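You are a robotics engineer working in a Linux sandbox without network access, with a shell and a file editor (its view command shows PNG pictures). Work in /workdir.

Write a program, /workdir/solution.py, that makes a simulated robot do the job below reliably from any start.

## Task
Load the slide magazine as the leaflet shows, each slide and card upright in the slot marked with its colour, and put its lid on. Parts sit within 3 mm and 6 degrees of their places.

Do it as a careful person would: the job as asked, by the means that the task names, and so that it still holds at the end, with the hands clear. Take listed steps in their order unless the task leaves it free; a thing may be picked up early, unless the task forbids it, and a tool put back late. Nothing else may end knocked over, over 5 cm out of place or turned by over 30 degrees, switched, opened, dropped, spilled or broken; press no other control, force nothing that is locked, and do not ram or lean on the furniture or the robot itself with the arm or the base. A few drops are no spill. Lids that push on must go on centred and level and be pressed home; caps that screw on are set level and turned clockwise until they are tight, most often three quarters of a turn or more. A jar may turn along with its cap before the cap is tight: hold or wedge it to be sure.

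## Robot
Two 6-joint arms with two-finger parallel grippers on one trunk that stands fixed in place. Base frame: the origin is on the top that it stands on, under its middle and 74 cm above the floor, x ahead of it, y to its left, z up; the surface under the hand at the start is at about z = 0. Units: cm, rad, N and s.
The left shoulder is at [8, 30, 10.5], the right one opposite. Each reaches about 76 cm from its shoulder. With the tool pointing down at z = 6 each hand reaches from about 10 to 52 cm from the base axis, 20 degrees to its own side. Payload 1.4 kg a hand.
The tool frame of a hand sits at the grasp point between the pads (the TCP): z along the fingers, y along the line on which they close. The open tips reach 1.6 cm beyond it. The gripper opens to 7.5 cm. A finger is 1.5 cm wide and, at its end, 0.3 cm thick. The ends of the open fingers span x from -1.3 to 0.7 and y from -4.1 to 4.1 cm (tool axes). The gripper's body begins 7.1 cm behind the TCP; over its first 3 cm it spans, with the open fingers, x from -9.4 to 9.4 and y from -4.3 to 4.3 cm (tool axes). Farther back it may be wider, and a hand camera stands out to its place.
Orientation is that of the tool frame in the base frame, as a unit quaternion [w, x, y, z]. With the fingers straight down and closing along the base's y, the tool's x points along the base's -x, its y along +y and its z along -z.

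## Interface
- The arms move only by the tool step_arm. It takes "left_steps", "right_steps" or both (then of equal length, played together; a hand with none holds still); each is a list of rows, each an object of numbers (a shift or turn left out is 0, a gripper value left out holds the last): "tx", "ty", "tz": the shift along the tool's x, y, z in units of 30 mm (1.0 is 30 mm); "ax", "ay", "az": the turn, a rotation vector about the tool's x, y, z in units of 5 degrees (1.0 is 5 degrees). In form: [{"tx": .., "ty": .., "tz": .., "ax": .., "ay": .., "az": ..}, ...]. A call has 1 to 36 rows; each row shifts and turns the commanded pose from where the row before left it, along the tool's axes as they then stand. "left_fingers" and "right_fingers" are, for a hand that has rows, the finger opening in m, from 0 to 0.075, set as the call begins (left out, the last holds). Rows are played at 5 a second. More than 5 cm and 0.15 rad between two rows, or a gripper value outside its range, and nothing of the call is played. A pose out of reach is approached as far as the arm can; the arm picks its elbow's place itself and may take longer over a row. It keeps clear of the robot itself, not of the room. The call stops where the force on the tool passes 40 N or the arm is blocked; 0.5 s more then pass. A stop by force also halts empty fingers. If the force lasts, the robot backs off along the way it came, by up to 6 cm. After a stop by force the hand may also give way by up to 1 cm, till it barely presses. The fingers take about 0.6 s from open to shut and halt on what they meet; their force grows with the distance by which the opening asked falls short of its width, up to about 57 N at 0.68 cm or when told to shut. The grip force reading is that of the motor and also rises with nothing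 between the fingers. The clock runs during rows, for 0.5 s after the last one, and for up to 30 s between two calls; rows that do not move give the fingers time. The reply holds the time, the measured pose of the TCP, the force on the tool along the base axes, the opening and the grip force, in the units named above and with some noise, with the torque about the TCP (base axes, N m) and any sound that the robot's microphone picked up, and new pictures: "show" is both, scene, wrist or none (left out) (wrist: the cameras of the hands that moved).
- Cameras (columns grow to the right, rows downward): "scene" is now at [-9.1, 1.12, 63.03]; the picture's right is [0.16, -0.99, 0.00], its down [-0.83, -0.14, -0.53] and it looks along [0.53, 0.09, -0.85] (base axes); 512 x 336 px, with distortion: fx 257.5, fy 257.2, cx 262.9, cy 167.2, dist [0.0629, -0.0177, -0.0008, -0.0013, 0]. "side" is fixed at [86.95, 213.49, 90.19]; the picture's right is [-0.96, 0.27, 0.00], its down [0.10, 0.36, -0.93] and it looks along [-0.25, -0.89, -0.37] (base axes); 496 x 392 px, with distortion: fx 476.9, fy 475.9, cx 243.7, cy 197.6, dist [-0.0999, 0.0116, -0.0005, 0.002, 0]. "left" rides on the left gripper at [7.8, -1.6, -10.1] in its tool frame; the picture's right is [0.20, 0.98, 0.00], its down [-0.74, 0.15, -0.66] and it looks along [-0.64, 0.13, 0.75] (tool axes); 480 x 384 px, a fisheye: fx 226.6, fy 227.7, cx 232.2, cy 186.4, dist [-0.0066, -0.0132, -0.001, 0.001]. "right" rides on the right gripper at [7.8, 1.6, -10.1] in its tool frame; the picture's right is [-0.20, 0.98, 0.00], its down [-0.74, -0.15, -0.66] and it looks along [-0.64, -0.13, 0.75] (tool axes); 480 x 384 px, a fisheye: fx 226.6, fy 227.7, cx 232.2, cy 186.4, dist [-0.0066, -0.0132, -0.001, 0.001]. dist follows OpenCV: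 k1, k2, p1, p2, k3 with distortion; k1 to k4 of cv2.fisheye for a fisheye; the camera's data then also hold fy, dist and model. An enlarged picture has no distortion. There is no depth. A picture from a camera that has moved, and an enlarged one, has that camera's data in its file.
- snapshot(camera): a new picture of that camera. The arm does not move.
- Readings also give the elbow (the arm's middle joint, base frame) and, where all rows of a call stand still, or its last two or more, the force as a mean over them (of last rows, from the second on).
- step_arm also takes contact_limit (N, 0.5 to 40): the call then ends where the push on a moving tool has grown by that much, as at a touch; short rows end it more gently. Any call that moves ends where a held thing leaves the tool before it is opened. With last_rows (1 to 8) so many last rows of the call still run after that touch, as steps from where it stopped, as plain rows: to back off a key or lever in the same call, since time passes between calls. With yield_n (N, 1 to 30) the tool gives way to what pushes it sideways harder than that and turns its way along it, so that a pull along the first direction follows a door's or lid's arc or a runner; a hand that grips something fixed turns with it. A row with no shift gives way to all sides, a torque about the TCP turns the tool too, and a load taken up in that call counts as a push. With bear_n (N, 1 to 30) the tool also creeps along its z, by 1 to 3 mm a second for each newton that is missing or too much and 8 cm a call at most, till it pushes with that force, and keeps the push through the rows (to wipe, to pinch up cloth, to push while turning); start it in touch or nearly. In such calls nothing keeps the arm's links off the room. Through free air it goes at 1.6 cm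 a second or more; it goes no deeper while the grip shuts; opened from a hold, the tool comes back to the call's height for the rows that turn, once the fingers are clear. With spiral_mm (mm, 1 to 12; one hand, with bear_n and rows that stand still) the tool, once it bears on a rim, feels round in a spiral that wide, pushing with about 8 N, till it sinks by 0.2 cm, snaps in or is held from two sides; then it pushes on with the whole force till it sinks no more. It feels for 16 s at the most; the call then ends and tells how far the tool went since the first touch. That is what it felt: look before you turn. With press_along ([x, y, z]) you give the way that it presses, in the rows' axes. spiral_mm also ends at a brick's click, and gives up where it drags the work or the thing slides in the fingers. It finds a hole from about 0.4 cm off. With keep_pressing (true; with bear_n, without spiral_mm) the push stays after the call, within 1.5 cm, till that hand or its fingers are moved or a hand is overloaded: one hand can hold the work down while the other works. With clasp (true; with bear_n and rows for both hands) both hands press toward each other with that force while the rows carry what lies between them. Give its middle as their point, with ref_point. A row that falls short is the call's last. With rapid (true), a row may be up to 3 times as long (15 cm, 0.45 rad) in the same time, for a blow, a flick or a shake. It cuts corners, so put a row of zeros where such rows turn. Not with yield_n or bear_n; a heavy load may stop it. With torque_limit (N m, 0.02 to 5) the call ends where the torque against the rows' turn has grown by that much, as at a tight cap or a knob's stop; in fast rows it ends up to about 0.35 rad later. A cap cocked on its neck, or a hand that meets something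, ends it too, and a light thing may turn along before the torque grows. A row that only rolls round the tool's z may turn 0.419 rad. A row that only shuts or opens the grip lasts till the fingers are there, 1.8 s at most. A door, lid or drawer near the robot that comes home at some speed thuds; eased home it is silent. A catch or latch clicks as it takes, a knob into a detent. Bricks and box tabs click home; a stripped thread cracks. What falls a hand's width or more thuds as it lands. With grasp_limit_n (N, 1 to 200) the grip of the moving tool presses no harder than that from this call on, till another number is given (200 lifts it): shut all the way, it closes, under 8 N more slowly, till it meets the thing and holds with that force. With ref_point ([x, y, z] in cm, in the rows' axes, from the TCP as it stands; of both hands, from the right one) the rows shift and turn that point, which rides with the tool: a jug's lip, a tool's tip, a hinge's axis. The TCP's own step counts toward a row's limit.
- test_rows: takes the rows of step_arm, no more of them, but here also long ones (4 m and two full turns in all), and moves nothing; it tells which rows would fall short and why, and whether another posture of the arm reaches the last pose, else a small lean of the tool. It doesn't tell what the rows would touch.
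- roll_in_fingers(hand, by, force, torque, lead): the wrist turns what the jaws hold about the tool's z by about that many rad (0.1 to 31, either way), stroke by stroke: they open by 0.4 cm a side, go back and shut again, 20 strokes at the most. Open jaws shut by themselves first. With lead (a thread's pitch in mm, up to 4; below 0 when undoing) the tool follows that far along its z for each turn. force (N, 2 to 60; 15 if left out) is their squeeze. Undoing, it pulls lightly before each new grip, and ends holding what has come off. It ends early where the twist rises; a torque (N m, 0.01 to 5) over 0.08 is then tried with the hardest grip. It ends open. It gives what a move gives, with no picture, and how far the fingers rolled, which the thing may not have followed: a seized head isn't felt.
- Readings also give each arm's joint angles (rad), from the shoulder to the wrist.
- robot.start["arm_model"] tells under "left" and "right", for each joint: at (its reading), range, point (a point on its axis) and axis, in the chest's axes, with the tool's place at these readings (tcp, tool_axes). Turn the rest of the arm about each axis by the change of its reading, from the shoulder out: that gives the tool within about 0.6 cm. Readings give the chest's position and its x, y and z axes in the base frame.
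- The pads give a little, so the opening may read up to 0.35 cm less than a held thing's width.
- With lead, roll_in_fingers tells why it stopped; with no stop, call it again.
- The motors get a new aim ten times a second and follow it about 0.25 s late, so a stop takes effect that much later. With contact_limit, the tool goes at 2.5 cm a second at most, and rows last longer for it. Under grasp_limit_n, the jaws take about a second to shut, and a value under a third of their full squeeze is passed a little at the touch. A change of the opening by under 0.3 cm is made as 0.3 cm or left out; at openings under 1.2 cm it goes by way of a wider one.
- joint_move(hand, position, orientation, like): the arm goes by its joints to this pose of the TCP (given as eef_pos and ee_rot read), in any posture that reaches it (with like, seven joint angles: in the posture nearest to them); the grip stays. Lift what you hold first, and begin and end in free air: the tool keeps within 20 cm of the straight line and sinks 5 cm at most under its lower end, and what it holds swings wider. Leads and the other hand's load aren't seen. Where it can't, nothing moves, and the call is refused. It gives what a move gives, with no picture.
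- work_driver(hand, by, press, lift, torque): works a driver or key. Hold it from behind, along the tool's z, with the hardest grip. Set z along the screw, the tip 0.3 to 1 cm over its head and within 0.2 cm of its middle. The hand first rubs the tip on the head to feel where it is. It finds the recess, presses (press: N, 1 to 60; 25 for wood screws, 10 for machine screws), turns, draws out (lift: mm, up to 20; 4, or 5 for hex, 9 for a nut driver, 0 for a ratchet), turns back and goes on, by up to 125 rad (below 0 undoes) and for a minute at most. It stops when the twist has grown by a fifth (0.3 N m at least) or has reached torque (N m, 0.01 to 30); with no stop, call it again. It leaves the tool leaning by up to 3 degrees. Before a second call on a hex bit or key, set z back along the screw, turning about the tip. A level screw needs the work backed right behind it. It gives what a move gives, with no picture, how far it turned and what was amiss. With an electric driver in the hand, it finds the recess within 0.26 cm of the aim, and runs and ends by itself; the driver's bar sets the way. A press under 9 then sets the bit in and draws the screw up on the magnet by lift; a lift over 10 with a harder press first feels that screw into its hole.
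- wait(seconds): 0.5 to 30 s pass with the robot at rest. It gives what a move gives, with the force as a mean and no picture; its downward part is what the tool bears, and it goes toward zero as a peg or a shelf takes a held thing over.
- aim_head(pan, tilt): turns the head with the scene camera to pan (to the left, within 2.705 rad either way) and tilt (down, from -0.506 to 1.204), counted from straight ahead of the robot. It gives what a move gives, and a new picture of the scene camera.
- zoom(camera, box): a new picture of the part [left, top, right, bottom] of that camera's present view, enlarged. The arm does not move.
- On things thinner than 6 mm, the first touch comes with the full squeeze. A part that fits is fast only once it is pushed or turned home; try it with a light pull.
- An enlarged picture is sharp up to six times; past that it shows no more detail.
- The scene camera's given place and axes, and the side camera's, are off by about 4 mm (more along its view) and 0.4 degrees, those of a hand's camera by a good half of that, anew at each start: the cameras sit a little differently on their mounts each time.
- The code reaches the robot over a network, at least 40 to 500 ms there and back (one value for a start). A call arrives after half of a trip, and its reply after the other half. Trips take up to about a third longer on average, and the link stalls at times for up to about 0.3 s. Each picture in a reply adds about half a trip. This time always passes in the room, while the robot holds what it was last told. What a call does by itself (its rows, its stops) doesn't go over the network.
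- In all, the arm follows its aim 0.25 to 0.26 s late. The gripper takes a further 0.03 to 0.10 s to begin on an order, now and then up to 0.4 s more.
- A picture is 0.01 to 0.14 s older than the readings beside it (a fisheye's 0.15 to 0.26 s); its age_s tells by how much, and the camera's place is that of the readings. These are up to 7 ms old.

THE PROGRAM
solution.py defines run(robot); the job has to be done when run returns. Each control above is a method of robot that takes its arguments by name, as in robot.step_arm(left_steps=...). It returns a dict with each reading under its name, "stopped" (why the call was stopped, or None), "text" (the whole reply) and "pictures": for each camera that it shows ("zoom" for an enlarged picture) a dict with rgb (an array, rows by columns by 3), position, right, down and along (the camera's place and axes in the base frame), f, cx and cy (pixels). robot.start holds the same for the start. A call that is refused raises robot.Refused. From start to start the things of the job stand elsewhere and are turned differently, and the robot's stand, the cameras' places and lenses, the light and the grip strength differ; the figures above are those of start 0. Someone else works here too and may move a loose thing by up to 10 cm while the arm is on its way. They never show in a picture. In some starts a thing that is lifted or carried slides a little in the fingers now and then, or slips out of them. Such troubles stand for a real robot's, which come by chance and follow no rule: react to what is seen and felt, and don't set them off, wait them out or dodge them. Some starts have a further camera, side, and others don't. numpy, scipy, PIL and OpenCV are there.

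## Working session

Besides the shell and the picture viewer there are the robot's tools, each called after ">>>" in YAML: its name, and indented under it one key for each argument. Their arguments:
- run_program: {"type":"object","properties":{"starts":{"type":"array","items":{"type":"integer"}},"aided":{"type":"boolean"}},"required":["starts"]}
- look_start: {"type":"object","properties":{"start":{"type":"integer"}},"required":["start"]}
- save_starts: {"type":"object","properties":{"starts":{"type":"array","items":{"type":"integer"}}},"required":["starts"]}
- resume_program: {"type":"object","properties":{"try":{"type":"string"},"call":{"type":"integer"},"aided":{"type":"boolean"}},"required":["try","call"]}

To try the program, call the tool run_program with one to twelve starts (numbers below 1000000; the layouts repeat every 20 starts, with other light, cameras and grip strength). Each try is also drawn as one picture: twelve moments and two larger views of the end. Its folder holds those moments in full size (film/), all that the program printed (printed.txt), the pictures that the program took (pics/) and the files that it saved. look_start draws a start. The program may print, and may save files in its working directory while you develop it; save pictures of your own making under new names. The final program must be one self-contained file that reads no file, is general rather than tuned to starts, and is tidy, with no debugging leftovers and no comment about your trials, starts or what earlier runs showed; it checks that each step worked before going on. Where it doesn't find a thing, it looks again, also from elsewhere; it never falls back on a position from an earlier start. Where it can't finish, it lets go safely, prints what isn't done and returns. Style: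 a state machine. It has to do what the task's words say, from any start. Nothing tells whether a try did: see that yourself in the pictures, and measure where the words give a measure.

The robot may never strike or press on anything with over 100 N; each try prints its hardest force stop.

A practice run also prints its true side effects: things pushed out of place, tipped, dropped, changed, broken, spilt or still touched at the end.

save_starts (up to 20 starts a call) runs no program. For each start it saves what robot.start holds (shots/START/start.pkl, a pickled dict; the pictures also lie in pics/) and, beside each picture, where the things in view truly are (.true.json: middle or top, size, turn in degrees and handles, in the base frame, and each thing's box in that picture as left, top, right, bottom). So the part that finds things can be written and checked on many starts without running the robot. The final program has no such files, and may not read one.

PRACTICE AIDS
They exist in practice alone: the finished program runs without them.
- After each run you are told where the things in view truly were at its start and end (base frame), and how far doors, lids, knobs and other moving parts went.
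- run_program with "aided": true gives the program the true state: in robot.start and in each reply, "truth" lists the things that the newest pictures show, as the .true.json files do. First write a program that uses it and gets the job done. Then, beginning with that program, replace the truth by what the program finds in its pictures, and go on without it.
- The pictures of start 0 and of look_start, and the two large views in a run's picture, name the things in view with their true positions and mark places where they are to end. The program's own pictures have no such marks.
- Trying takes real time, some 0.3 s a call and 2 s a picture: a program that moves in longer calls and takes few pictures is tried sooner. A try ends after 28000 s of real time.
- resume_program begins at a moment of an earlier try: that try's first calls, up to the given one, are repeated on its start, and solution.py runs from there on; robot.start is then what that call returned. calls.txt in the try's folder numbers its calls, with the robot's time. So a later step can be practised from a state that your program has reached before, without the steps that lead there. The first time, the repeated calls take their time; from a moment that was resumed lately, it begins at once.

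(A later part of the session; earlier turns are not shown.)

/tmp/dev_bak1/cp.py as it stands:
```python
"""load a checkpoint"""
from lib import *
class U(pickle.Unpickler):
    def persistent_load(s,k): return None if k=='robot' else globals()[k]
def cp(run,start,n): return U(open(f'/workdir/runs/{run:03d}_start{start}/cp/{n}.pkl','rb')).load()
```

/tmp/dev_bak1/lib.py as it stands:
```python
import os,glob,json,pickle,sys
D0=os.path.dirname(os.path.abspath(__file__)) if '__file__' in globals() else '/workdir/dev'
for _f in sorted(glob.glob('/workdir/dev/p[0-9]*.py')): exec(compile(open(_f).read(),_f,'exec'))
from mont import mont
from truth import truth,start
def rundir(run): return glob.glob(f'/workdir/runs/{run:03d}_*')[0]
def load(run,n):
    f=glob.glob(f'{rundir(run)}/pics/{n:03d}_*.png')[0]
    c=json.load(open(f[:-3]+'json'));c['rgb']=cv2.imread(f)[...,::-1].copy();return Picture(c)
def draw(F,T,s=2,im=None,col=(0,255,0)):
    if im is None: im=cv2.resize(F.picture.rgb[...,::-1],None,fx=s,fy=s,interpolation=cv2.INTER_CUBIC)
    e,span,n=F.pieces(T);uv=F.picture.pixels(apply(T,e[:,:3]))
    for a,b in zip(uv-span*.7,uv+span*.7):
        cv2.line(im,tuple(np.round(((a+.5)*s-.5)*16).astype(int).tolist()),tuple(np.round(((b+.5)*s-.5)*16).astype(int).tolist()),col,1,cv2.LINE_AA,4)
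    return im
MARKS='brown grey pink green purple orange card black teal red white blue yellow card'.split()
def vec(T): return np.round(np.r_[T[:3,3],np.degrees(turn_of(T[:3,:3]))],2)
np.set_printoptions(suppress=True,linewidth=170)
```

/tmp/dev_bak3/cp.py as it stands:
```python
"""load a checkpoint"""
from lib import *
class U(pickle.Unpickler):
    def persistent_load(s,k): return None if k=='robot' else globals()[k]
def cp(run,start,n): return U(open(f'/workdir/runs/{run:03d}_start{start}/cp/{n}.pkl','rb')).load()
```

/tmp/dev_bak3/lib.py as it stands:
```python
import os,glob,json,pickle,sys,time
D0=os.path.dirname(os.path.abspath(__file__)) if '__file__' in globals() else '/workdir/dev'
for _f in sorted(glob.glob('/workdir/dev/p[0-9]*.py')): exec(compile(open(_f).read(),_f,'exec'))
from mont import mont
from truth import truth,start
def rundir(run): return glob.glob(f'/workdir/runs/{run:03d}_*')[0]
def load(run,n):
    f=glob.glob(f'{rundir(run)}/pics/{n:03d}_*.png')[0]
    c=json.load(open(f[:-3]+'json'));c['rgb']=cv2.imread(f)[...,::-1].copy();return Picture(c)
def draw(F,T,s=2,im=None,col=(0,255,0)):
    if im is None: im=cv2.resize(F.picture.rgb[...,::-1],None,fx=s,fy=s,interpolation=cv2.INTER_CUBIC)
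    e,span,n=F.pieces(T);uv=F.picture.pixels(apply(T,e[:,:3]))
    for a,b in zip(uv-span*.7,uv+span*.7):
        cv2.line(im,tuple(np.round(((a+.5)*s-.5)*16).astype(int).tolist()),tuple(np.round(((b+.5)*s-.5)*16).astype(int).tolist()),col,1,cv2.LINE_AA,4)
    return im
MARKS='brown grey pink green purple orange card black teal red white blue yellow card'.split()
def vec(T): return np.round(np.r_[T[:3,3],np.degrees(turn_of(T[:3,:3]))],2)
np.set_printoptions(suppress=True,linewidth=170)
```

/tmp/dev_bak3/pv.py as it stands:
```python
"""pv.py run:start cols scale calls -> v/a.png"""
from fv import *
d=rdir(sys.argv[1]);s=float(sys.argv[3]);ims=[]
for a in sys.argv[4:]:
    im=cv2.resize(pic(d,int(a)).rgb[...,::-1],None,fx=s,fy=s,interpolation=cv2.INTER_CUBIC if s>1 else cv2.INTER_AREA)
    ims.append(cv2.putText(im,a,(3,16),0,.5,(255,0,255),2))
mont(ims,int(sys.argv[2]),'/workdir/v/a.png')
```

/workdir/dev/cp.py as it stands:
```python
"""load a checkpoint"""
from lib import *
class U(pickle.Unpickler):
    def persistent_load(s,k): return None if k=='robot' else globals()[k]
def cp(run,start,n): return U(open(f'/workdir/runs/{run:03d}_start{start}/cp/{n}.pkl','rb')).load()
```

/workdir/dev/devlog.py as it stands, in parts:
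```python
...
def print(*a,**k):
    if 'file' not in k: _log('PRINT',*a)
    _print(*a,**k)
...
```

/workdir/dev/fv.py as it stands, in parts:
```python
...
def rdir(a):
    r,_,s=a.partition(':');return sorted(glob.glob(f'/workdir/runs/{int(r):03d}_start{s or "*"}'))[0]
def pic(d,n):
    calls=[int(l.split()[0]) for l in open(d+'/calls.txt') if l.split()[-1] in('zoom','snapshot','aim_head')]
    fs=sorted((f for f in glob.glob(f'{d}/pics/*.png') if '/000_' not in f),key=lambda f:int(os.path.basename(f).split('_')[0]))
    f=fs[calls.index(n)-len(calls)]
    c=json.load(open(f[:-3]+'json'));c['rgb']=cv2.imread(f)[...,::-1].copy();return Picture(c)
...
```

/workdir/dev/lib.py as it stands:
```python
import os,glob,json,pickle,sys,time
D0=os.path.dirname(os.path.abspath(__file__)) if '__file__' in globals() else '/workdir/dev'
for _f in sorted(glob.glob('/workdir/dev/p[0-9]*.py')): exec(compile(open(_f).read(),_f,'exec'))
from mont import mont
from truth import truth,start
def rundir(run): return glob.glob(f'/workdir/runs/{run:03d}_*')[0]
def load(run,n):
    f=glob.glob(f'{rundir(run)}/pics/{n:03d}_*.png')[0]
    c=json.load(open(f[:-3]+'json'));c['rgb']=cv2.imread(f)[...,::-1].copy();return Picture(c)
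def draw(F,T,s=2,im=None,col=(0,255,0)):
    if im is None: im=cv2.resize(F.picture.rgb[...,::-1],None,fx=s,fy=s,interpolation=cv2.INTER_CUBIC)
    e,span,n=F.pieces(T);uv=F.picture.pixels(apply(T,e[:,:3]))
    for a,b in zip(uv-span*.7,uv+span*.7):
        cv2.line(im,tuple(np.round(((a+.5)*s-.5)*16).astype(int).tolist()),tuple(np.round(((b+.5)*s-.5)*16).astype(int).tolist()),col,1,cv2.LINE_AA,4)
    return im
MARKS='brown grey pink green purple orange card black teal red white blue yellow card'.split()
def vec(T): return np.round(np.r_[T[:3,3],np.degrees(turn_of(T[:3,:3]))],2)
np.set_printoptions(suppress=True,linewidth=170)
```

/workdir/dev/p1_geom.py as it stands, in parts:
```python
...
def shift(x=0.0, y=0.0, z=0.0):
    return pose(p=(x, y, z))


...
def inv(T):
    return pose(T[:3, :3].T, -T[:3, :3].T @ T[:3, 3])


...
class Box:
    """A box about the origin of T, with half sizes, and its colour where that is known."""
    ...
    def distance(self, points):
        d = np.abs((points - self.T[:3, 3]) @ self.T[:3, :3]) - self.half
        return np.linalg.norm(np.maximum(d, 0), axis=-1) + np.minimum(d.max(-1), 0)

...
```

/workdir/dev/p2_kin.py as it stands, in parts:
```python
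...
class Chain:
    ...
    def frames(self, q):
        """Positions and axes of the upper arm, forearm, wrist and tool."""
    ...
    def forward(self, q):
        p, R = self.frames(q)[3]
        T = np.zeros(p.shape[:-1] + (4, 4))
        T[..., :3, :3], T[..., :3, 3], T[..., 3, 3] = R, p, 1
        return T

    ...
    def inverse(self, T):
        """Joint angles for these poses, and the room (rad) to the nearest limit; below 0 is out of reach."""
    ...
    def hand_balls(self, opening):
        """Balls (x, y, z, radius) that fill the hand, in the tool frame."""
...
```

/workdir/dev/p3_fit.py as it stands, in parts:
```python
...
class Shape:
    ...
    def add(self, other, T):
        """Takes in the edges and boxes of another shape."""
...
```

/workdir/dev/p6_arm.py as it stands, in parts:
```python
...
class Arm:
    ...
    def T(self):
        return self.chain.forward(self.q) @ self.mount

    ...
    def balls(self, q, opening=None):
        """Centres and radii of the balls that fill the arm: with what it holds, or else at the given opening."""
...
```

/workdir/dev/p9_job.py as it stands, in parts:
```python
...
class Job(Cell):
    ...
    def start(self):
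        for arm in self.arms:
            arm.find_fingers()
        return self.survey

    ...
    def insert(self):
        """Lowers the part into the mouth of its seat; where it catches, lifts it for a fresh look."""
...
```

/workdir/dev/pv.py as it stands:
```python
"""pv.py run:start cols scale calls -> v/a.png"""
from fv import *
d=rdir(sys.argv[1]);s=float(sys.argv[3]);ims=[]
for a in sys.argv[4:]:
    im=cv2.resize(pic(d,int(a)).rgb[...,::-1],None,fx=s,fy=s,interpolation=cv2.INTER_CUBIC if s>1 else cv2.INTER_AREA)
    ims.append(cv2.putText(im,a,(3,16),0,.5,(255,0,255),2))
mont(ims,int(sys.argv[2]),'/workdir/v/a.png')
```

View /workdir/v/a.png

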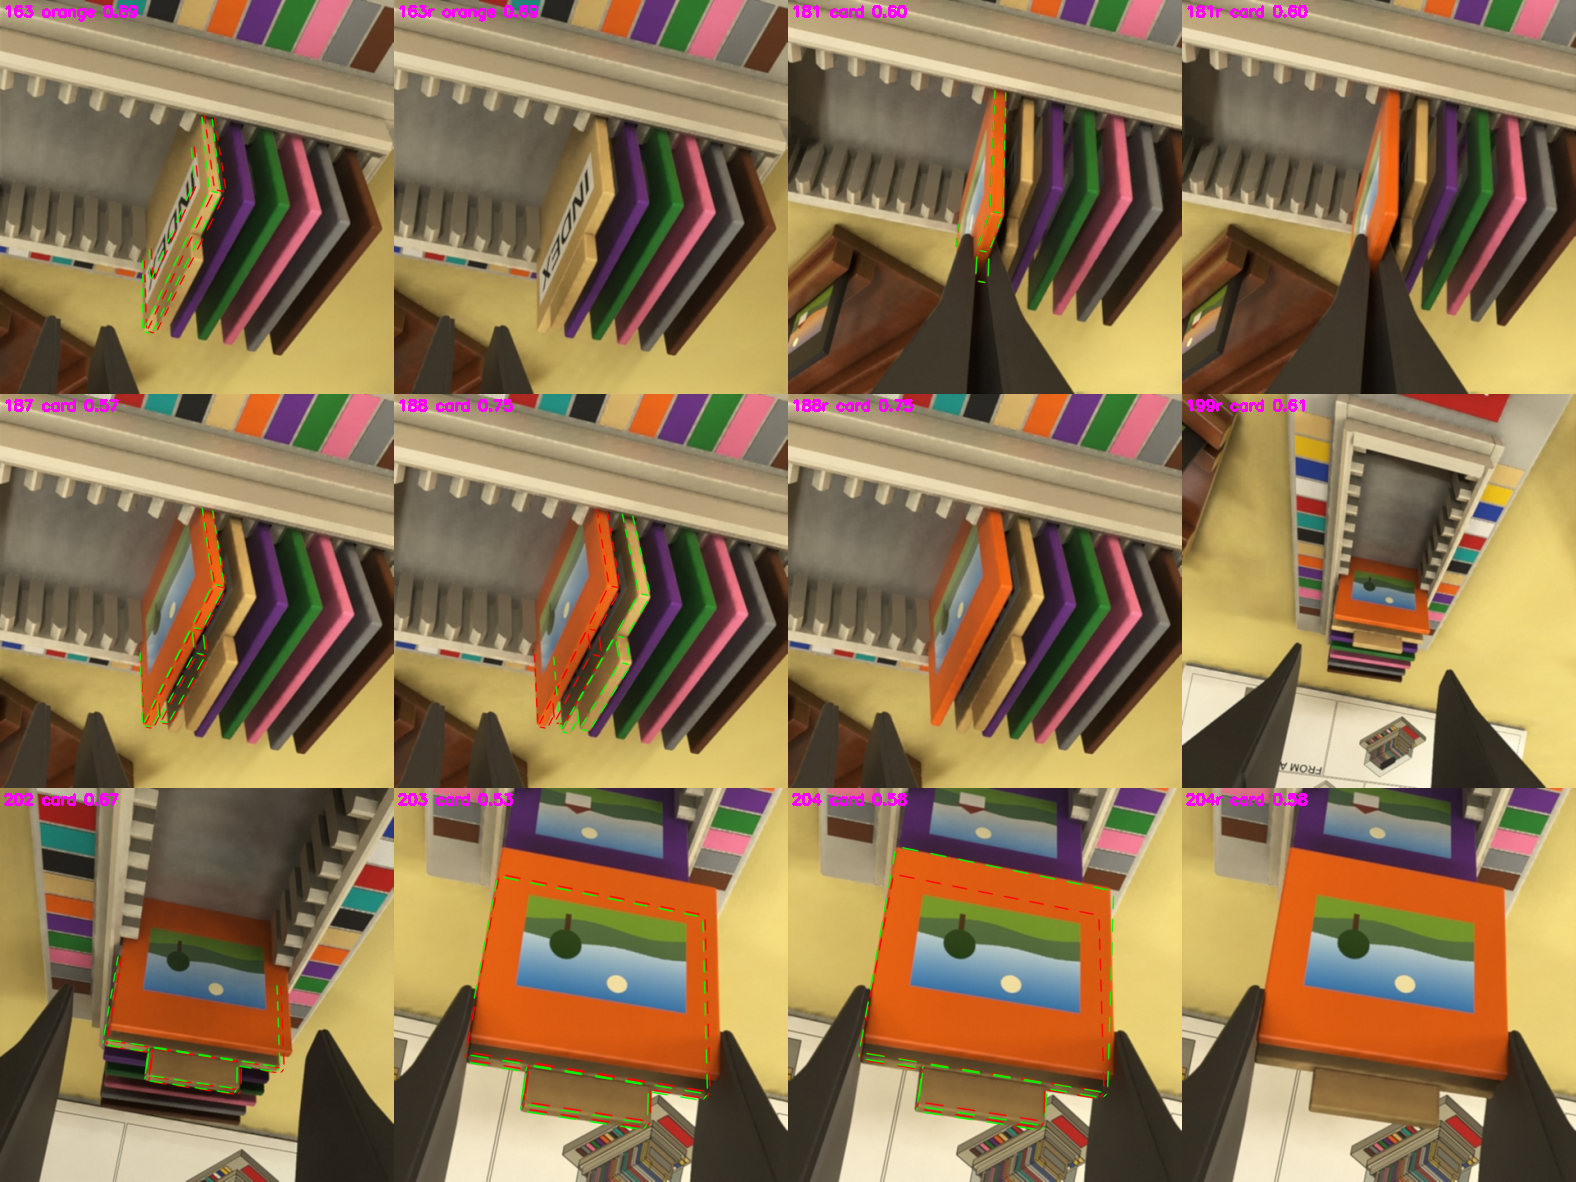

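```bash
cd /workdir/dev; head -26 /workdir/runs/024_start1002/calls.txt | tr '\n' ';'; python3 pv.py 24:1002 3 1.05 9 16 18 ; cp /workdir/v/a.png /tmp/a1.png; python3 fv.py 24:1002 4 0.82 143r 146r 167r 170r; python3 -c "
import cv2,numpy as np
a,b=cv2.imread('/tmp/a1.png'),cv2.imread('/workdir/v/a.png');w=max(a.shape[1],b.shape[1]);cv2.imwrite('/workdir/v/a.png',np.vstack([cv2.copyMakeBorder(i,0,0,0,w-i.shape[1],0) for i in (a,b)]))"
```

```text
1 1.6 s wait;2 1.9 s snapshot;3 3.9 s wait;4 4.2 s snapshot;5 5.4 s joint_move;6 9.6 s step_arm;7 10.6 s joint_move;8 14.7 s step_arm;9 16.4 s aim_head;10 17.8 s aim_head;11 19.2 s zoom;12 20.9 s aim_head;13 23.3 s zoom;14 25.7 s aim_head;15 28.9 s zoom;16 32.1 s aim_head;17 37.0 s aim_head;18 37.4 s zoom;19 41.3 s aim_head;20 42.7 s zoom;21 49.1 s step_arm;22 49.3 s zoom;23 52.9 s step_arm;24 53.2 s zoom;25 59.4 s step_arm;26 59.7 s zoom;
```

View /workdir/v/a.png

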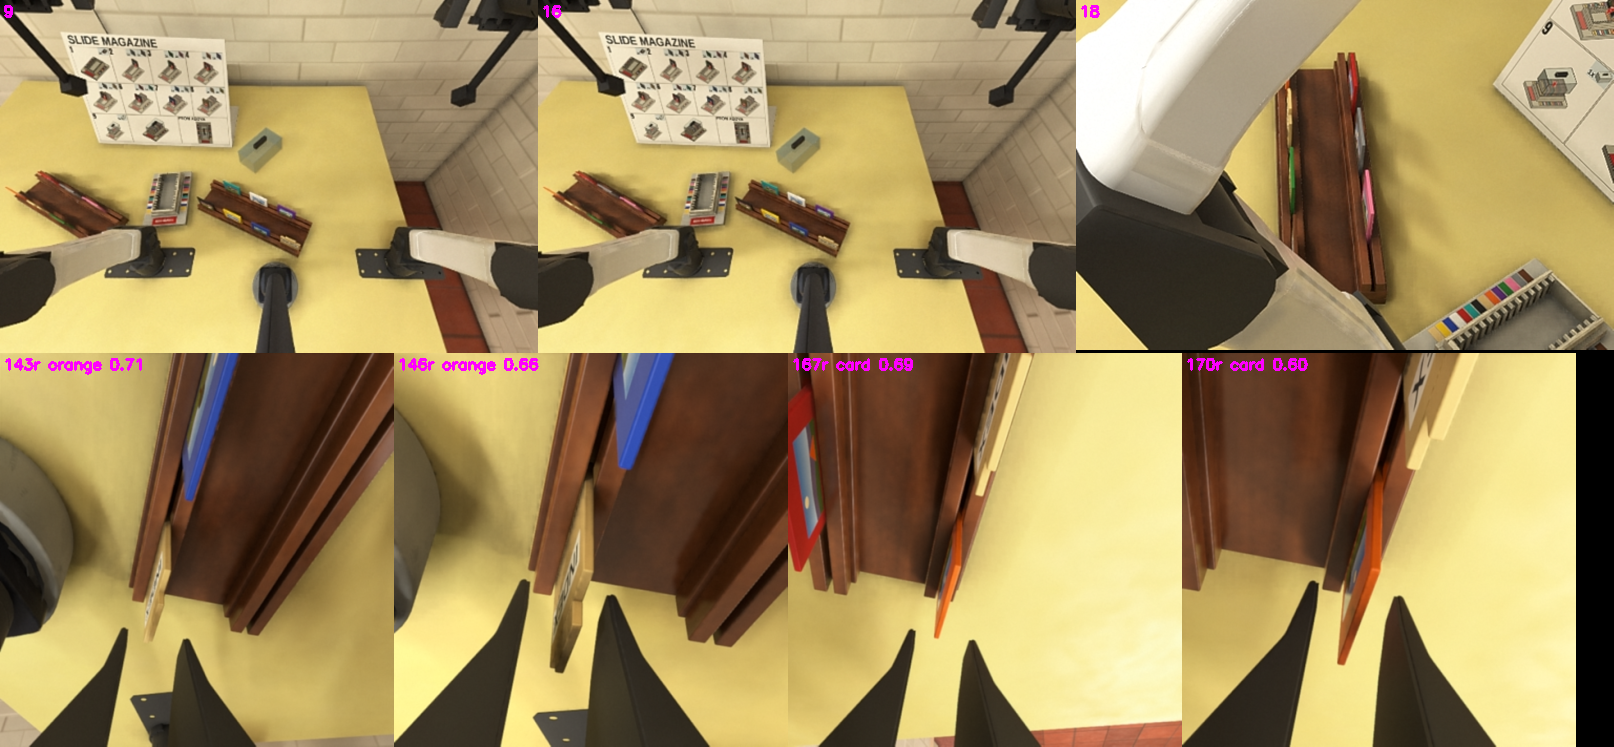

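```bash
cd /workdir/dev; awk -F'[][ ]' '$2>=300 && $2<=352' /workdir/runs/024_start1002/log.txt | cut -c1-200 | head -50; sed -n 305,350p /workdir/runs/024_start1002/calls.txt | tr '\n' ';'
```

```text
[300 663s]     nudge [  1.12  -0.17   5.97  -2.94 -19.12   0.4 ] -> [  1.2   -0.06   6.18  -0.8  -19.6   -0.77] [59 -4 -3 -2 60  2] lag [ 47 331 -18  -9  51  38] [ 27 336  -7  -6  29  30] [-1.2, 1.7, 
[301 669s]     nudge [  1.2   -0.06   6.18  -0.8  -19.6   -0.77] -> [  1.16   0.07   5.96  -1.07 -18.91  -1.4 ] [-36  10   0   1 -37 -31] lag [ 27 336  -7  -6  29  30] [ 43 330  -7  -7  42  36] [-1.0,
[301 669s] INSERT left card op=4.95 off=[  0.08  -0.48   8.31 -20.39   2.9   -1.42]
[303 678s]     dip 6.65 [ -0.06  -1.35   8.47 -20.39   2.9   -1.42] -> [  0.04  -1.36   8.1  -19.1    3.51  -1.86] [-46  24  -2   0 -46 -32] lag [ 43 330  -7  -7  42  36] [ 52 336  -5  -7  51  37] [-1
[304 678s]   #237   card     s=0.64 c=0.75 n=33 d=[-0.   -0.01 -0.01 -0.03  0.07  0.04] sd=[0.03 0.04 0.04] x2=0
[304 678s]   #238 W card     s=0.67 c=0.75 n=33 d=[-0.01 -0.02 -0.02 -0.18  0.12  0.09] sd=[0.03 0.4  0.35] x2=0
[305 678s]   #239   magazine s=0.76 c=0.92 n=195 d=[ 0.05 -0.04 -0.05 -0.4   0.08 -0.21] sd=[0.11 0.12 0.06] x2=3
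[305 678s]   #240 W magazine s=0.76 c=0.92 n=195 d=[ 0.05 -0.04 -0.05 -0.41  0.08 -0.22] sd=[1.21 1.21 0.06] x2=2
[305 678s] PRINT Trouble: the card doesn't go in
[305 678s] RECOVER left card op=4.95 off=[  0.25  -0.46   7.95 -19.22   3.66  -1.64]
[305 678s]     route 0.0s len 1.16/1.16 floor [ 0.7 11.1] 0.7 things 0.7
[306 685s] SEARCH left card op=4.95 off=[  2.69  -0.72  42.7  -63.22  -4.22  -2.49]
[307 685s]   #241   magazine s=0.05 c=-0.11 n=192 d=[ 0.14 -0.04 -0.06  0.01 -0.06  0.03] sd=[0.11 0.13 0.09] x2=2
[307 685s]   #242 W magazine s=0.06 c=0.03 n=172 d=[-1.89  1.3   0.01 -0.01  0.    1.1 ] sd=[1.21 1.21 0.09] x2=4
[322 716s]     route 0.0s len 1.65/1.65 floor [6.6 7.4] 6.6 things 6.6
[322 716s] REFUSED step_arm row 1 steps farther than a row can; nothing moved
[322 716s] PRINT Trouble: row 1 steps farther than a row can; nothing moved
[322 716s] RECOVER left card op=4.95 off=[  2.69  -0.72  42.7  -63.22  -4.22  -2.49]
[322 716s]     route 0.0s len 2.03/2.03 floor [ 6.6 11.1] 6.2 things 6.2
[323 720s] SEARCH left card op=4.95 off=[  3.54  -0.88  42.38 -62.43  -0.68  -2.19]
[325 723s]   #243   magazine s=0.06 c=-0.06 n=196 d=[-0.06 -0.08 -0.02 -0.05  0.03 -0.01] sd=[0.21 0.2  0.13] x2=0
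[325 723s]   #244 W magazine s=0.12 c=-0.00 n=193 d=[-1.35 -0.43  0.01  0.    0.03 -2.82] sd=[1.22 1.22 0.13] x2=2
[338 746s]     route 0.0s len 1.70/1.70 floor [9.3 7.4] 7.4 things 7.4
[343 753s]     route 0.0s len 2.23/2.23 floor [9.3 7.4] 7.4 things 7.4
[347 757s] REFUSED zoom the op, or a key or number that it needs
[347 757s] PRINT Trouble: the op, or a key or number that it needs
[347 757s] RECOVER left card op=4.95 off=[  1.96  -0.83  42.51 -63.16   1.13  -5.56]
[347 757s]     route 0.0s len 2.22/2.22 floor [ 9.4 11.1] 9.4 things 10.7
[347 757s] REFUSED step_arm row 1 steps farther than a row can; nothing moved
[347 757s] PRINT Trouble: row 1 steps farther than a row can; nothing moved
[347 757s] RECOVER left card op=4.95 off=[  1.96  -0.83  42.51 -63.16   1.13  -5.56]
[347 757s]     route 0.0s len 2.22/2.22 floor [ 9.4 11.1] 9.4 things 10.7
[347 757s] REFUSED step_arm row 1 steps farther than a row can; nothing moved
[347 757s] PRINT Trouble: row 1 steps farther than a row can; nothing moved
[347 757s] RECOVER left card op=4.95 off=[  1.96  -0.83  42.51 -63.16   1.13  -5.56]
[347 757s]     route 0.0s len 2.22/2.22 floor [ 9.4 11.1] 9.4 things 10.7
[347 757s] REFUSED step_arm row 1 steps farther than a row can; nothing moved
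[347 757s] PRINT Trouble: row 1 steps farther than a row can; nothing moved
[347 757s] RECOVER left card op=4.95 off=[  1.96  -0.83  42.51 -63.16   1.13  -5.56]
[347 757s]     route 0.0s len 2.22/2.22 floor [ 9.4 11.1] 9.4 things 10.7
[347 757s] REFUSED step_arm row 1 steps farther than a row can; nothing moved
[347 757s] PRINT Trouble: row 1 steps farther than a row can; nothing moved
[347 757s] RECOVER left card op=4.95 off=[  1.96  -0.83  42.51 -63.16   1.13  -5.56]
[347 757s]     route 0.0s len 2.22/2.22 floor [ 9.4 11.1] 9.4 things 10.7
[347 757s] REFUSED step_arm row 1 steps farther than a row can; nothing moved
[347 757s] PRINT Trouble: row 1 steps farther than a row can; nothing moved
[347 757s] RECOVER left card op=4.95 off=[  1.96  -0.83  42.51 -63.16   1.13  -5.56]
[347 757s]     route 0.0s len 2.22/2.22 floor [ 9.4 11.1] 9.4 things 10.7
[347 757s] REFUSED step_arm row 1 steps farther than a row can; nothing moved
[347 757s] PRINT Trouble: row 1 steps farther than a row can; nothing moved
305 679.6 s zoom;306 684.8 s step_arm;307 685.1 s zoom;308 687.7 s aim_head;309 690.3 s zoom;310 691.9 s zoom;311 693.3 s zoom;312 696.5 s aim_head;313 700.9 s aim_head;314 701.2 s zoom;315 702.8 s zoom;316 704.3 s zoom;317 707.1 s aim_head;318 711.7 s aim_head;319 712.1 s zoom;320 715.9 s aim_head;321 716.2 s zoom;322 717.7 s zoom;323 720.3 s step_arm;324 722.8 s aim_head;325 723.1 s zoom;326 726.3 s aim_head;327 728.8 s zoom;328 730.3 s zoom;329 731.9 s zoom;330 734.8 s aim_head;331 739.4 s aim_head;332 739.7 s zoom;333 741.3 s zoom;334 742.9 s zoom;335 745.6 s aim_head;336 748.1 s zoom;337 749.7 s zoom;338 751.2 s zoom;339 753.4 s step_arm;340 753.7 s snapshot;341 755.0 s zoom;342 755.4 s zoom;343 755.8 s zoom;344 756.9 s step_arm;345 757.2 s snapshot;346 758.5 s zoom;347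 759.0 s zoom;
```

```bash
cd /workdir/dev; python3 pv.py 24:1002 4 0.8 $(awk '$1>=303 && $1<=335 && ($NF=="zoom"||$NF=="aim_head"||$NF=="snapshot") {print $1}' /workdir/runs/024_start1002/calls.txt | head -12)
```

```text
(no output)
```

View /workdir/v/a.png

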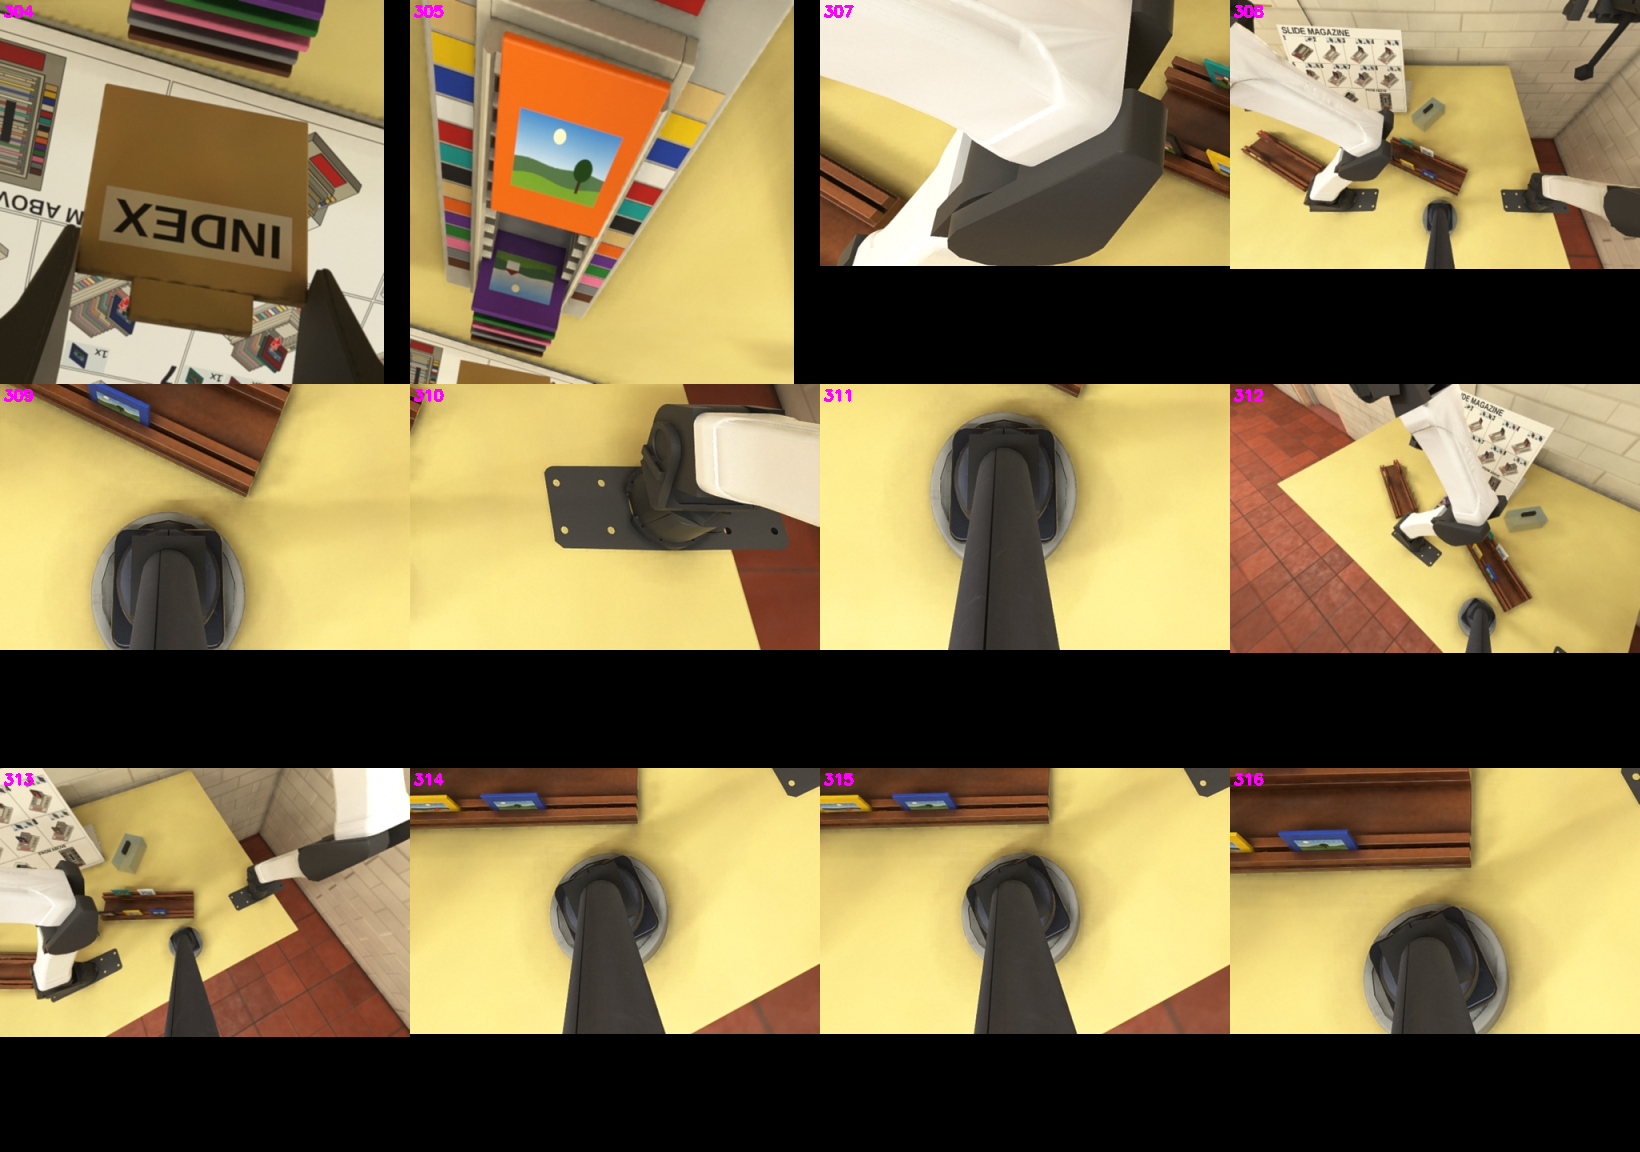

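```bash
cd /workdir/dev; awk -F'[][ ]' '$2>=245 && $2<=299' /workdir/runs/024_start1002/log.txt | grep -v -E "#[0-9]+ " | sed -E 's/ +/ /g' | cut -c1-210 | head -48; python3 - <<'E'
from cp import *
j=cp(24,1002,235);a=j.arms[0];print(a.chain.limits.T,a.chain.foot,a.chain.shoulder,a.chain.upper,a.chain.fore,a.chain.neck)
print(start(2)['arm_model']['left']['range'])
E
```

```text
[245 509s] ALIGN left card op=4.99 off=[0.05 0.68 6.71 0.12 0.12 0.06]
[249 517s] nudge [-0.57 0.04 0.5 0.24 0.79 0.22] -> [-0.56 0.08 0.48 0.32 0.84 0.25] [-1 2 0 -1 1 -1] lag [ -5 -9 35 -53 -16 -10] [ -1 -9 41 -57 -6 -3] [1.4, 0.1, 2.8]
[250 518s] nudge [-0.56 0.08 0.48 0.32 0.84 0.25] -> [-0.57 0.08 0.47 0.32 0.83 0.25] [ 0 -1 1 0 0 0] lag [ -1 -9 41 -57 -6 -3] [ -1 -7 39 -56 -5 15] [0.9, -0.3, 1.9]
[251 520s] nudge [-0.57 0.08 0.47 0.32 0.83 0.25] -> [-0.81 0.13 -0.14 0.55 3.13 0.42] [ 1 41 -3 3 4 3] lag [ -1 -7 39 -56 -5 15] [ -2 5 10 -43 -9 19] [-1.5, 1.5, -1.4]
[252 522s] nudge [-0.81 0.13 -0.14 0.55 3.13 0.42] -> [-0.57 0.02 0.48 0.48 0.89 -0.14] [ 8 -39 2 -2 -2 -5] lag [ -2 5 10 -43 -9 19] [ 8 -12 38 -55 -3 9] [0.0, 0.1, 0.6]
[253 523s] nudge [-0.57 0.02 0.48 0.48 0.89 -0.14] -> [-0.57 0.02 0.48 0.48 0.89 -0.14] [0 0 0 0 0 0] lag [ 8 -12 38 -55 -3 9] [ 5 -7 40 -56 -3 4] [0.6, -0.3, -0.2]
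[253 523s] INSERT left card op=4.99 off=[ 0.02 0.41 2.98 -0.79 -0.34 -0.15]
[254 526s] dip 1.15 [ 0.04 0.37 2.98 -0.79 -0.34 -0.15] -> [ 0.17 1.21 2.22 3.6 -1.2 -0.33] [ 5 63 -16 31 5 0] lag [ 5 -7 40 -56 -3 4] [ 0 14 23 -37 -8 4] [-14 11] [-1.6, 1.7, 1.3]
[255 529s] dip 0.39 [ 0.17 1.21 2.22 3.6 -1.2 -0.33] -> [ 0.22 1.26 2.29 4.54 -1.5 -0.33] [ 1 20 -15 12 3 0] lag [ 0 14 23 -37 -8 4] [ -1 15 22 -17 -8 5] [-14 11] [-1.5, 0.7, 0.7]
[256 531s] dip 0.46 [ 0.22 1.26 2.29 4.54 -1.5 -0.33] -> [ 0.25 1.42 2.31 5.84 -1.75 -0.45] [ 1 23 -16 15 0 -2] lag [ -1 15 22 -17 -8 5] [ -1 16 23 -21 -6 6] [-14 13] [-1.9, 0.0, 0.2]
[257 533s] dip 0.48 [ 0.25 1.42 2.31 5.84 -1.75 -0.45] -> [ 0.25 1.4 2.31 7.04 -1.92 -0.46] [ 0 28 -16 9 0 0] lag [ -1 16 23 -21 -6 6] [ -2 14 24 -15 -5 4] [-14 13] [-0.9, 0.1, 0.2]
[258 535s] dip 0.48 [ 0.25 1.4 2.31 7.04 -1.92 -0.46] -> [ 0.28 1.53 2.3 8.17 -2.17 -0.4 ] [ 1 20 -12 12 2 2] lag [ -2 14 24 -15 -5 4] [ -3 22 20 -18 -7 2] [-14 14] [-1.6, 1.2, 0.4]
[261 539s] ALIGN left card op=4.99 off=[ 0.2 1.6 4.54 9. -2.31 -0.56]
[265 548s] nudge [-0.64 0.11 0.84 0.68 4.31 -0.78] -> [-0.51 0.12 1.26 0.57 2.87 -0.7 ] [ -2 -25 0 0 -1 0] lag [-13 -2 46 -64 -22 0] [ 0 -63 100 -98 -4 20] [0.8, 0.1, 1.3]
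[266 550s] nudge [-0.51 0.12 1.26 0.57 2.87 -0.7 ] -> [-0.97 0.22 1.27 0.4 3.97 -0.32] [-9 4 -9 23 -4 0] lag [ 0 -63 100 -98 -4 20] [ 9 -69 109 -121 0 23] [0.7, -1.9, 1.0]
[267 553s] nudge [-0.97 0.22 1.27 0.4 3.97 -0.32] -> [-1. 0.19 1.27 0.28 4.46 -0.31] [ 2 10 -6 5 -3 0] lag [ 9 -69 109 -121 0 23] [ 14 -79 115 -126 3 33] [1.5, 0.2, 1.0]
[268 556s] nudge [-1. 0.19 1.27 0.28 4.46 -0.31] -> [-1.02 0.13 1.35 0.06 4.26 -0.1 ] [ 1 -5 0 2 -1 5] lag [ 14 -79 115 -126 3 33] [ 16 -74 116 -128 4 35] [1.1, 0.9, 1.0]
[269 558s] nudge [-1.02 0.13 1.35 0.06 4.26 -0.1 ] -> [-0.98 0.15 1.28 -0.4 4. 0.92] [-6 -4 5 -5 0 14] lag [ 16 -74 116 -128 4 35] [ 11 -70 110 -123 4 29] [0.9, -1.4, 2.2]
[269 558s] INSERT left card op=4.99 off=[0.21 0.67 3.78 2.38 0.28 0.93]
[270 562s] dip 1.95 [0.2 0.78 3.78 2.38 0.28 0.93] -> [ 0.37 2.09 3.05 12.46 -1.08 0.6 ] [ -1 169 -80 88 -3 -7] lag [ 11 -70 110 -123 4 29] [ 6 -38 88 -95 7 12] [-14 13] [-1.2, -1.1, 2.5]
[271 566s] dip 1.21 [ 0.37 2.09 3.05 12.46 -1.08 0.6 ] -> [ 0.56 3.45 2.93 21.02 -2.3 0.48] [ 1 131 -72 92 1 -3] lag [ 6 -38 88 -95 7 12] [ 4 -39 80 -98 3 7] [-14 12] [-1.4, -1.5, -0.4]
[272 569s] dip 1.09 [ 0.56 3.45 2.93 21.02 -2.3 0.48] -> [ 0.86 5.09 3.01 29.91 -3.69 0.05] [ 0 123 -63 96 2 -9] lag [ 4 -39 80 -98 3 7] [ 4 -32 70 -102 1 13] [-14 11] [-2.5, -1.3, 0.2]
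[273 572s] dip 1.18 [ 0.86 5.09 3.01 29.91 -3.69 0.05] -> [ 1.19 6.66 3.27 39.34 -5.27 -0.24] [ 2 131 -59 93 6 -5] lag [ 4 -32 70 -102 1 13] [ 3 -24 67 -99 -5 9] [-14 9] [-0.8, 0.3, 1.2]
[274 576s] dip 1.44 [ 1.19 6.66 3.27 39.34 -5.27 -0.24] -> [ 1.43 8.44 3.45 50.71 -6.83 -0.36] [ 2 157 -47 88 2 0] lag [ 3 -24 67 -99 -5 9] [ 1 -12 54 -95 -7 4] [-14 8] [-1.0, -0.5, 0.1]
[277 580s] ALIGN left card op=4.99 off=[ 1.1 6.86 2.48 57.88 -7.35 -0.49]
[281 593s] nudge [-1.78 0.07 2.38 0.49 5.9 -0.52] -> [-1.64 0.1 2.41 0.49 5.83 -0.41] [-2 5 -2 -4 0 0] lag [ -2 -96 176 -194 -3 1] [ -5 -99 178 -195 -3 1] [0.5, -1.1, 1.8]
[282 597s] nudge [-1.64 0.1 2.41 0.49 5.83 -0.41] -> [-1.65 0.17 2.38 0.54 5.69 -0.3 ] [-4 -4 4 -2 0 -2] lag [ -5 -99 178 -195 -3 1] [ 2 -95 174 -193 -3 3] [1.5, -0.2, 1.1]
[283 600s] nudge [-1.65 0.17 2.38 0.54 5.69 -0.3 ] -> [-1.63 0.23 2.5 0.37 6.01 0.18] [ -5 10 -10 6 -1 4] lag [ 2 -95 174 -193 -3 3] [ 8 -104 184 -198 -2 11] [1.2, 0.4, 1.9]
[284 604s] nudge [-1.63 0.23 2.5 0.37 6.01 0.18] -> [-1.69 0.14 2.64 0.4 6.05 -0.3 ] [ 8 -1 -6 7 -3 -4] lag [ 8 -104 184 -198 -2 11] [ 9 -104 190 -205 0 8] [1.5, 0.4, 1.7]
[285 607s] nudge [-1.69 0.14 2.64 0.4 6.05 -0.3 ] -> [-1.72 0.17 2.61 0.56 6.04 -0.53] [ 0 -2 2 0 0 -5] lag [ 9 -104 190 -205 0 8] [ 5 -102 188 -205 0 9] [1.4, 0.4, 2.3]
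[285 607s] INSERT left card op=4.95 off=[ 0.25 1.32 5.1 4.34 -0.81 -0.53]
[286 612s] dip 3.27 [ 0.28 1.51 5.11 4.34 -0.81 -0.53] -> [ 0.73 3.82 4.69 21.34 -3.73 -0.43] [ 3 279 -150 173 8 2] lag [ 5 -102 188 -205 0 9] [ 2 -66 158 -180 -7 2] [-15 6] [-0.9, 0.6, -0.4]
[287 618s] dip 2.84 [ 0.73 3.82 4.69 21.34 -3.73 -0.43] -> [ 1.12 6.03 5.16 38.1 -6.52 -0.51] [ 2 260 -139 177 3 0] lag [ 2 -66 158 -180 -7 2] [ 0 -43 148 -184 -8 3] [-15 5] [-0.7, -0.3, 1.1]
[288 625s] dip 3.32 [ 1.12 6.03 5.16 38.1 -6.52 -0.51] -> [ 1.7 9.17 5.46 60.39 -10.27 -0.52] [ 1 307 -82 172 5 1] lag [ 0 -43 148 -184 -8 3] [ -1 -6 91 -179 -10 1] [-15 3] [0.2, 0.0, 1.2]
[290 629s] dip 3.62 [ 1.7 9.17 5.46 60.39 -10.27 -0.52] -> [ 1.75 9.38 5.02 64.24 -10.91 -0.39] [-1 69 -4 4 1 2] lag [ -1 -6 91 -179 -10 1] [ -1 384 13 -11 -6 -1] [-15 5] [-0.5, -0.1, 1.6]
[293 633s] ALIGN left card op=4.95 off=[ 1.27 5.75 6.05 31.38 -7.55 -1.63]
[297 646s] nudge [ 0.81 -0.04 5.6 -1.43 -18.32 -0.33] -> [ 1.08 -0.08 5.79 -2.29 -18.92 -0.84] [-40 1 -1 -11 -46 -26] lag [ 37 318 7 -23 35 22] [ 46 325 7 -18 50 30] [-0.3, -0.7, 0.1]
[298 652s] nudge [ 1.08 -0.08 5.79 -2.29 -18.92 -0.84] -> [ 1. 0.04 5.68 -1.08 -18.95 -0.47] [49 -7 5 0 56 24] lag [ 46 325 7 -18 50 30] [ 37 331 2 -8 36 33] [-0.8, 1.9, 0.7]
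[299 658s] nudge [ 1. 0.04 5.68 -1.08 -18.95 -0.47] -> [ 1.12 -0.17 5.97 -2.94 -19.12 0.4 ] [-41 6 -10 1 -47 3] lag [ 37 331 2 -8 36 33] [ 47 331 -18 -9 51 38] [-0.7, -0.1, -1.7]
[[-2.58309 -1.53589  0.03491 -1.53589  0.03491 -2.05949]
 [ 3.01942  2.05949  3.05433  1.53589  3.10669  2.05949]] [ 6.01 29.98  0.  ] [ 2.00009966 -0.         10.49      ] 26.403304717402328 25.21926446191482 7.395858811353739
[[-2.58309, 3.01942], [-1.53589, 2.05949], [0.0, 0.0], [0.03491, 3.05433], [-1.53589, 1.53589], [0.03491, 3.10669], [-2.05949, 2.05949]]
```

```bash
cd /workdir/dev; cat > /tmp/t5.py <<'E'
import sys;sys.path.insert(0,'/workdir/dev')
from fv import *
from cp import U
def selfgap(a,q):
    c,r=a.chain.balls(q,a.chain.hand_balls(5))
    own,orad=c[:5],r[:5];h,hr=c[13:],r[13:]
    d=np.linalg.norm(h[:,None]-own[None],axis=-1)-orad-hr[:,None];i,j=np.unravel_index(d.argmin(),d.shape)
    b=Box(shift(*a.chain.foot),(4.2,4.2,7)).distance(h)-hr
    sh=np.linalg.norm(h-a.chain.frames(q)[0][0],axis=1)-hr
    return round(d.min(),1),int(i),int(j),round(b.min(),1),round(sh.min(),1)
if __name__=='__main__':
  d=rdir('24:1002');j=U(open(d+'/cp/235.pkl','rb')).load();a=j.arms[0]
  for n in (237,239,244,247,259,263,275,279,291,295,304):
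    try: p=pic(d,n)
    except Exception: continue
    q=a.chain.inverse(p.T@inv(a.chain.camera))[0];print(n,q.round(2),a.chain.forward(q)[:3,3].round(1),selfgap(a,q))
  R=[]
  for d in sorted(glob.glob('/workdir/runs/02[1-4]_*')):
    if '1002' in d: continue
    j=U(open(sorted(glob.glob(d+'/cp/*.pkl'))[0],'rb')).load()
    for f in glob.glob(d+'/fits/*.npz')[::3]:
        z=np.load(f);E=z['eye']
        if E[2,3]>45: continue
        qs=[(a.chain.inverse(E@inv(a.chain.camera)),a) for a in j.arms];qs=[(q,a) for (q,room),a in qs if room>-.05]
        if len(qs)==1: R.append((selfgap(qs[0][1],qs[0][0]),d.split('/')[-1],int(z['n']),qs[0][0].round(2).tolist()))
  R.sort();print(len(R))
  seen_=set()
  for r in R[:200]:
    if r[1] not in seen_: print(r);seen_.add(r[1])
E
python3 /tmp/t5.py; awk -F'[][ ]' '$2>=398 && $2<=420' /workdir/runs/024_start1208/log.txt | grep -v " W " | sed -E 's/ +/ /g' | cut -c1-190
```

```text
237 [ 0.05 -0.44  2.24  1.07  1.61  0.13] [24.2 29.3 10.2] (np.float64(2.9), 12, 0, np.float64(9.2), np.float64(7.8))
239 [ 0.03 -0.44  2.37  0.93  1.6   0.12] [24.2 29.5  6.9] (np.float64(2.1), 12, 0, np.float64(6.1), np.float64(5.7))
244 [ 0.04 -0.65  2.25  1.1   1.62  0.13] [23.1 29.4 13.1] (np.float64(2.4), 12, 0, np.float64(9.7), np.float64(7.5))
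247 [ 0.05 -0.68  2.42  0.95  1.62  0.13] [23.3 29.5  9.4] (np.float64(1.0), 12, 0, np.float64(5.9), np.float64(4.5))
259 [ 0.06 -0.53  2.34  1.03  1.64  0.13] [22.9 29.5  8.9] (np.float64(1.2), 12, 0, np.float64(7.1), np.float64(5.6))
263 [ 0.05 -0.69  2.41  0.95  1.63  0.12] [23.3 29.5  9.7] (np.float64(0.9), 12, 0, np.float64(6.0), np.float64(4.5))
275 [0.04 0.   2.08 1.44 1.63 0.11] [19.6 29.8  9.4] (np.float64(2.3), 12, 1, np.float64(8.5), np.float64(11.0))
279 [ 0.07 -0.8   2.4   1.    1.65  0.13] [22.5 29.6 11.5] (np.float64(0.6), 12, 0, np.float64(6.7), np.float64(4.5))
291 [0.07 0.13 2.01 1.53 1.66 0.13] [19.6 29.9 10. ] (np.float64(2.3), 12, 2, np.float64(8.5), np.float64(10.9))
295 [-0.01 -0.96  2.39  0.99  1.56  0.1 ] [22.5 29.5 14.3] (np.float64(0.9), 12, 0, np.float64(7.5), np.float64(4.9))
304 [-0.07 -0.94  2.38  0.98  1.5   0.04] [22.8 29.8 14.4] (np.float64(0.9), 12, 0, np.float64(7.6), np.float64(5.0))
2947
((np.float64(1.0), 12, 0, np.float64(8.4), np.float64(6.5)), '024_start1317', 439, [0.82, -0.37, 2.3, 1.12, 1.57, 0.09])
((np.float64(1.0), 12, 0, np.float64(8.6), np.float64(7.0)), '021_start17', 306, [0.65, -0.26, 2.25, 1.17, 1.57, -0.08])
((np.float64(2.0), 12, 0, np.float64(7.2), np.float64(6.3)), '021_start2', 202, [0.04, -0.43, 2.32, 1.0, 1.61, 0.13])
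((np.float64(4.7), 12, 0, np.float64(10.8), np.float64(9.6)), '022_start13', 422, [1.22, -0.44, 2.16, 1.0, 1.45, -0.25])
((np.float64(5.1), 51, 0, np.float64(6.8), np.float64(8.4)), '021_start13', 81, [1.63, -0.48, 2.29, 1.43, 2.18, 1.72])
[398 718s] #374 card s=0.73 c=0.69 n=26 d=[-0.04 0.02 0.01 -0.05 -0.09 0.2 ] sd=[0.07 0.06 0.05] x2=1
[398 718s] CHOOSE left card op=0.92 off=[-0.03 0.01 0. -0.06 -0.09 0.18] DONE
[398 718s] APPROACH left lid op=0.92 grip=[ -0. -0.97 7.54 -104.09 104.09 37.89] cost=0.64 q=[ 0.97 0.61 1.34 0.5 1.46 -0.13]
[398 718s] route 0.0s len 1.79/1.73 floor [1.8 1.7] 1.7 things 2.1
[400 725s] #376 lid s=0.80 c=0.98 n=95 d=[-0.86 -0.01 0.07 0.18 0.03 -0.88] sd=[1.42 1.21 0.1 ] x2=1
[401 728s] GRASP left lid op=4.03
[402 728s] #378 lid s=0.68 c=0.75 n=74 d=[-0.05 0.06 0.09 0.11 0.02 0.19] sd=[0.13 0.11 0.08] x2=2
[403 730s] nudge [-0.34 -0.18 -0.13 -0.06 -0.01 -0.75] -> [-0.03 -0.16 0.09 -0.33 -0.52 0.47] [ 0 -4 2 -9 19 13] lag [ -3 20 2 4 -10 -6] [ -2 -16 0 13 23 6] [2.2, -4.0, 1.2]
[404 731s] nudge [-0.03 -0.16 0.09 -0.33 -0.52 0.47] -> [ 0.1 -0.08 0.06 -0.07 -0.83 0.93] [ 0 0 0 0 11 2] lag [ -2 -16 0 13 23 6] [-2 -9 0 28 18 3] [1.1, -2.0, 2.0]
[406 736s] STOPPED step_arm stopped in row 6 (left hand): the held thing left the tool; the commanded pose is now the measured one
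[406 736s] PRINT Trouble: the left arm was stopped: stopped in row 6 (left hand): the held thing left the tool; the commanded pose is now the measured one
[406 736s] RECOVER left lid op=0.0 off=[ 25.33 19.62 2.49 -0.06 0.92 -17.8 ]
[408 738s] route 0.0s len 1.47/1.47 floor [ 3.5 11.1] 2.2 things 0.1
[409 743s] SEARCH left lid op=1.8
[410 743s] #380 magazine s=0.82 c=0.96 n=136 d=[ 0.92 -0.25 -0.16 0.05 -0.51 0.54] sd=[0.79 0.79 0.74] x2=3
[411 743s] #382 rack s=0.83 c=0.92 n=177 d=[-0.01 -0.3 0.09 -0.05 0.05 0.36] sd=[0.17 0.2 0.21] x2=2
[412 743s] #384 rack s=0.79 c=0.92 n=193 d=[-0.06 0.06 -0.09 0.03 -0.06 0.11] sd=[0.18 0.38 0.15] x2=1
[413 743s] #386 lid s=0.22 c=0.96 n=121 d=[ 3.03 -3.82 -0.04 -0.07 -0.02 1.73] sd=[1.24 1.2 0.11] x2=16
[415 749s] CHOOSE left lid op=1.8
[415 749s] APPROACH left lid op=1.8 grip=[ 0. 0.97 7.54 104.09 104.09 -37.89] cost=0.66 q=[ 0.94 0.61 1.34 0.5 1.46 -0.12]
[415 749s] route 0.0s len 1.62/1.47 floor [11. 1.7] 1.7 things 1.7
[417 756s] #388 lid s=0.81 c=0.98 n=95 d=[-0. -0.08 0.06 -0.16 -0.01 -0.17] sd=[1.25 1.21 0.1 ] x2=0
[418 759s] GRASP left lid op=4.0
[419 759s] #390 lid s=0.71 c=0.77 n=77 d=[ 0.02 0.03 0.07 -0.02 -0.03 0.01] sd=[0.12 0.11 0.07] x2=1
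[420 761s] nudge [-0.02 0.16 0.14 0.52 -0.16 0.1 ] -> [ 0.12 -0.21 0.34 -0.37 -0.36 0.55] [ 1 2 -2 -15 1 11] lag [ 4 25 10 -16 -18 -7] [ 2 27 7 -8 -7 11] [0.5, -0.9, 1.4]
```

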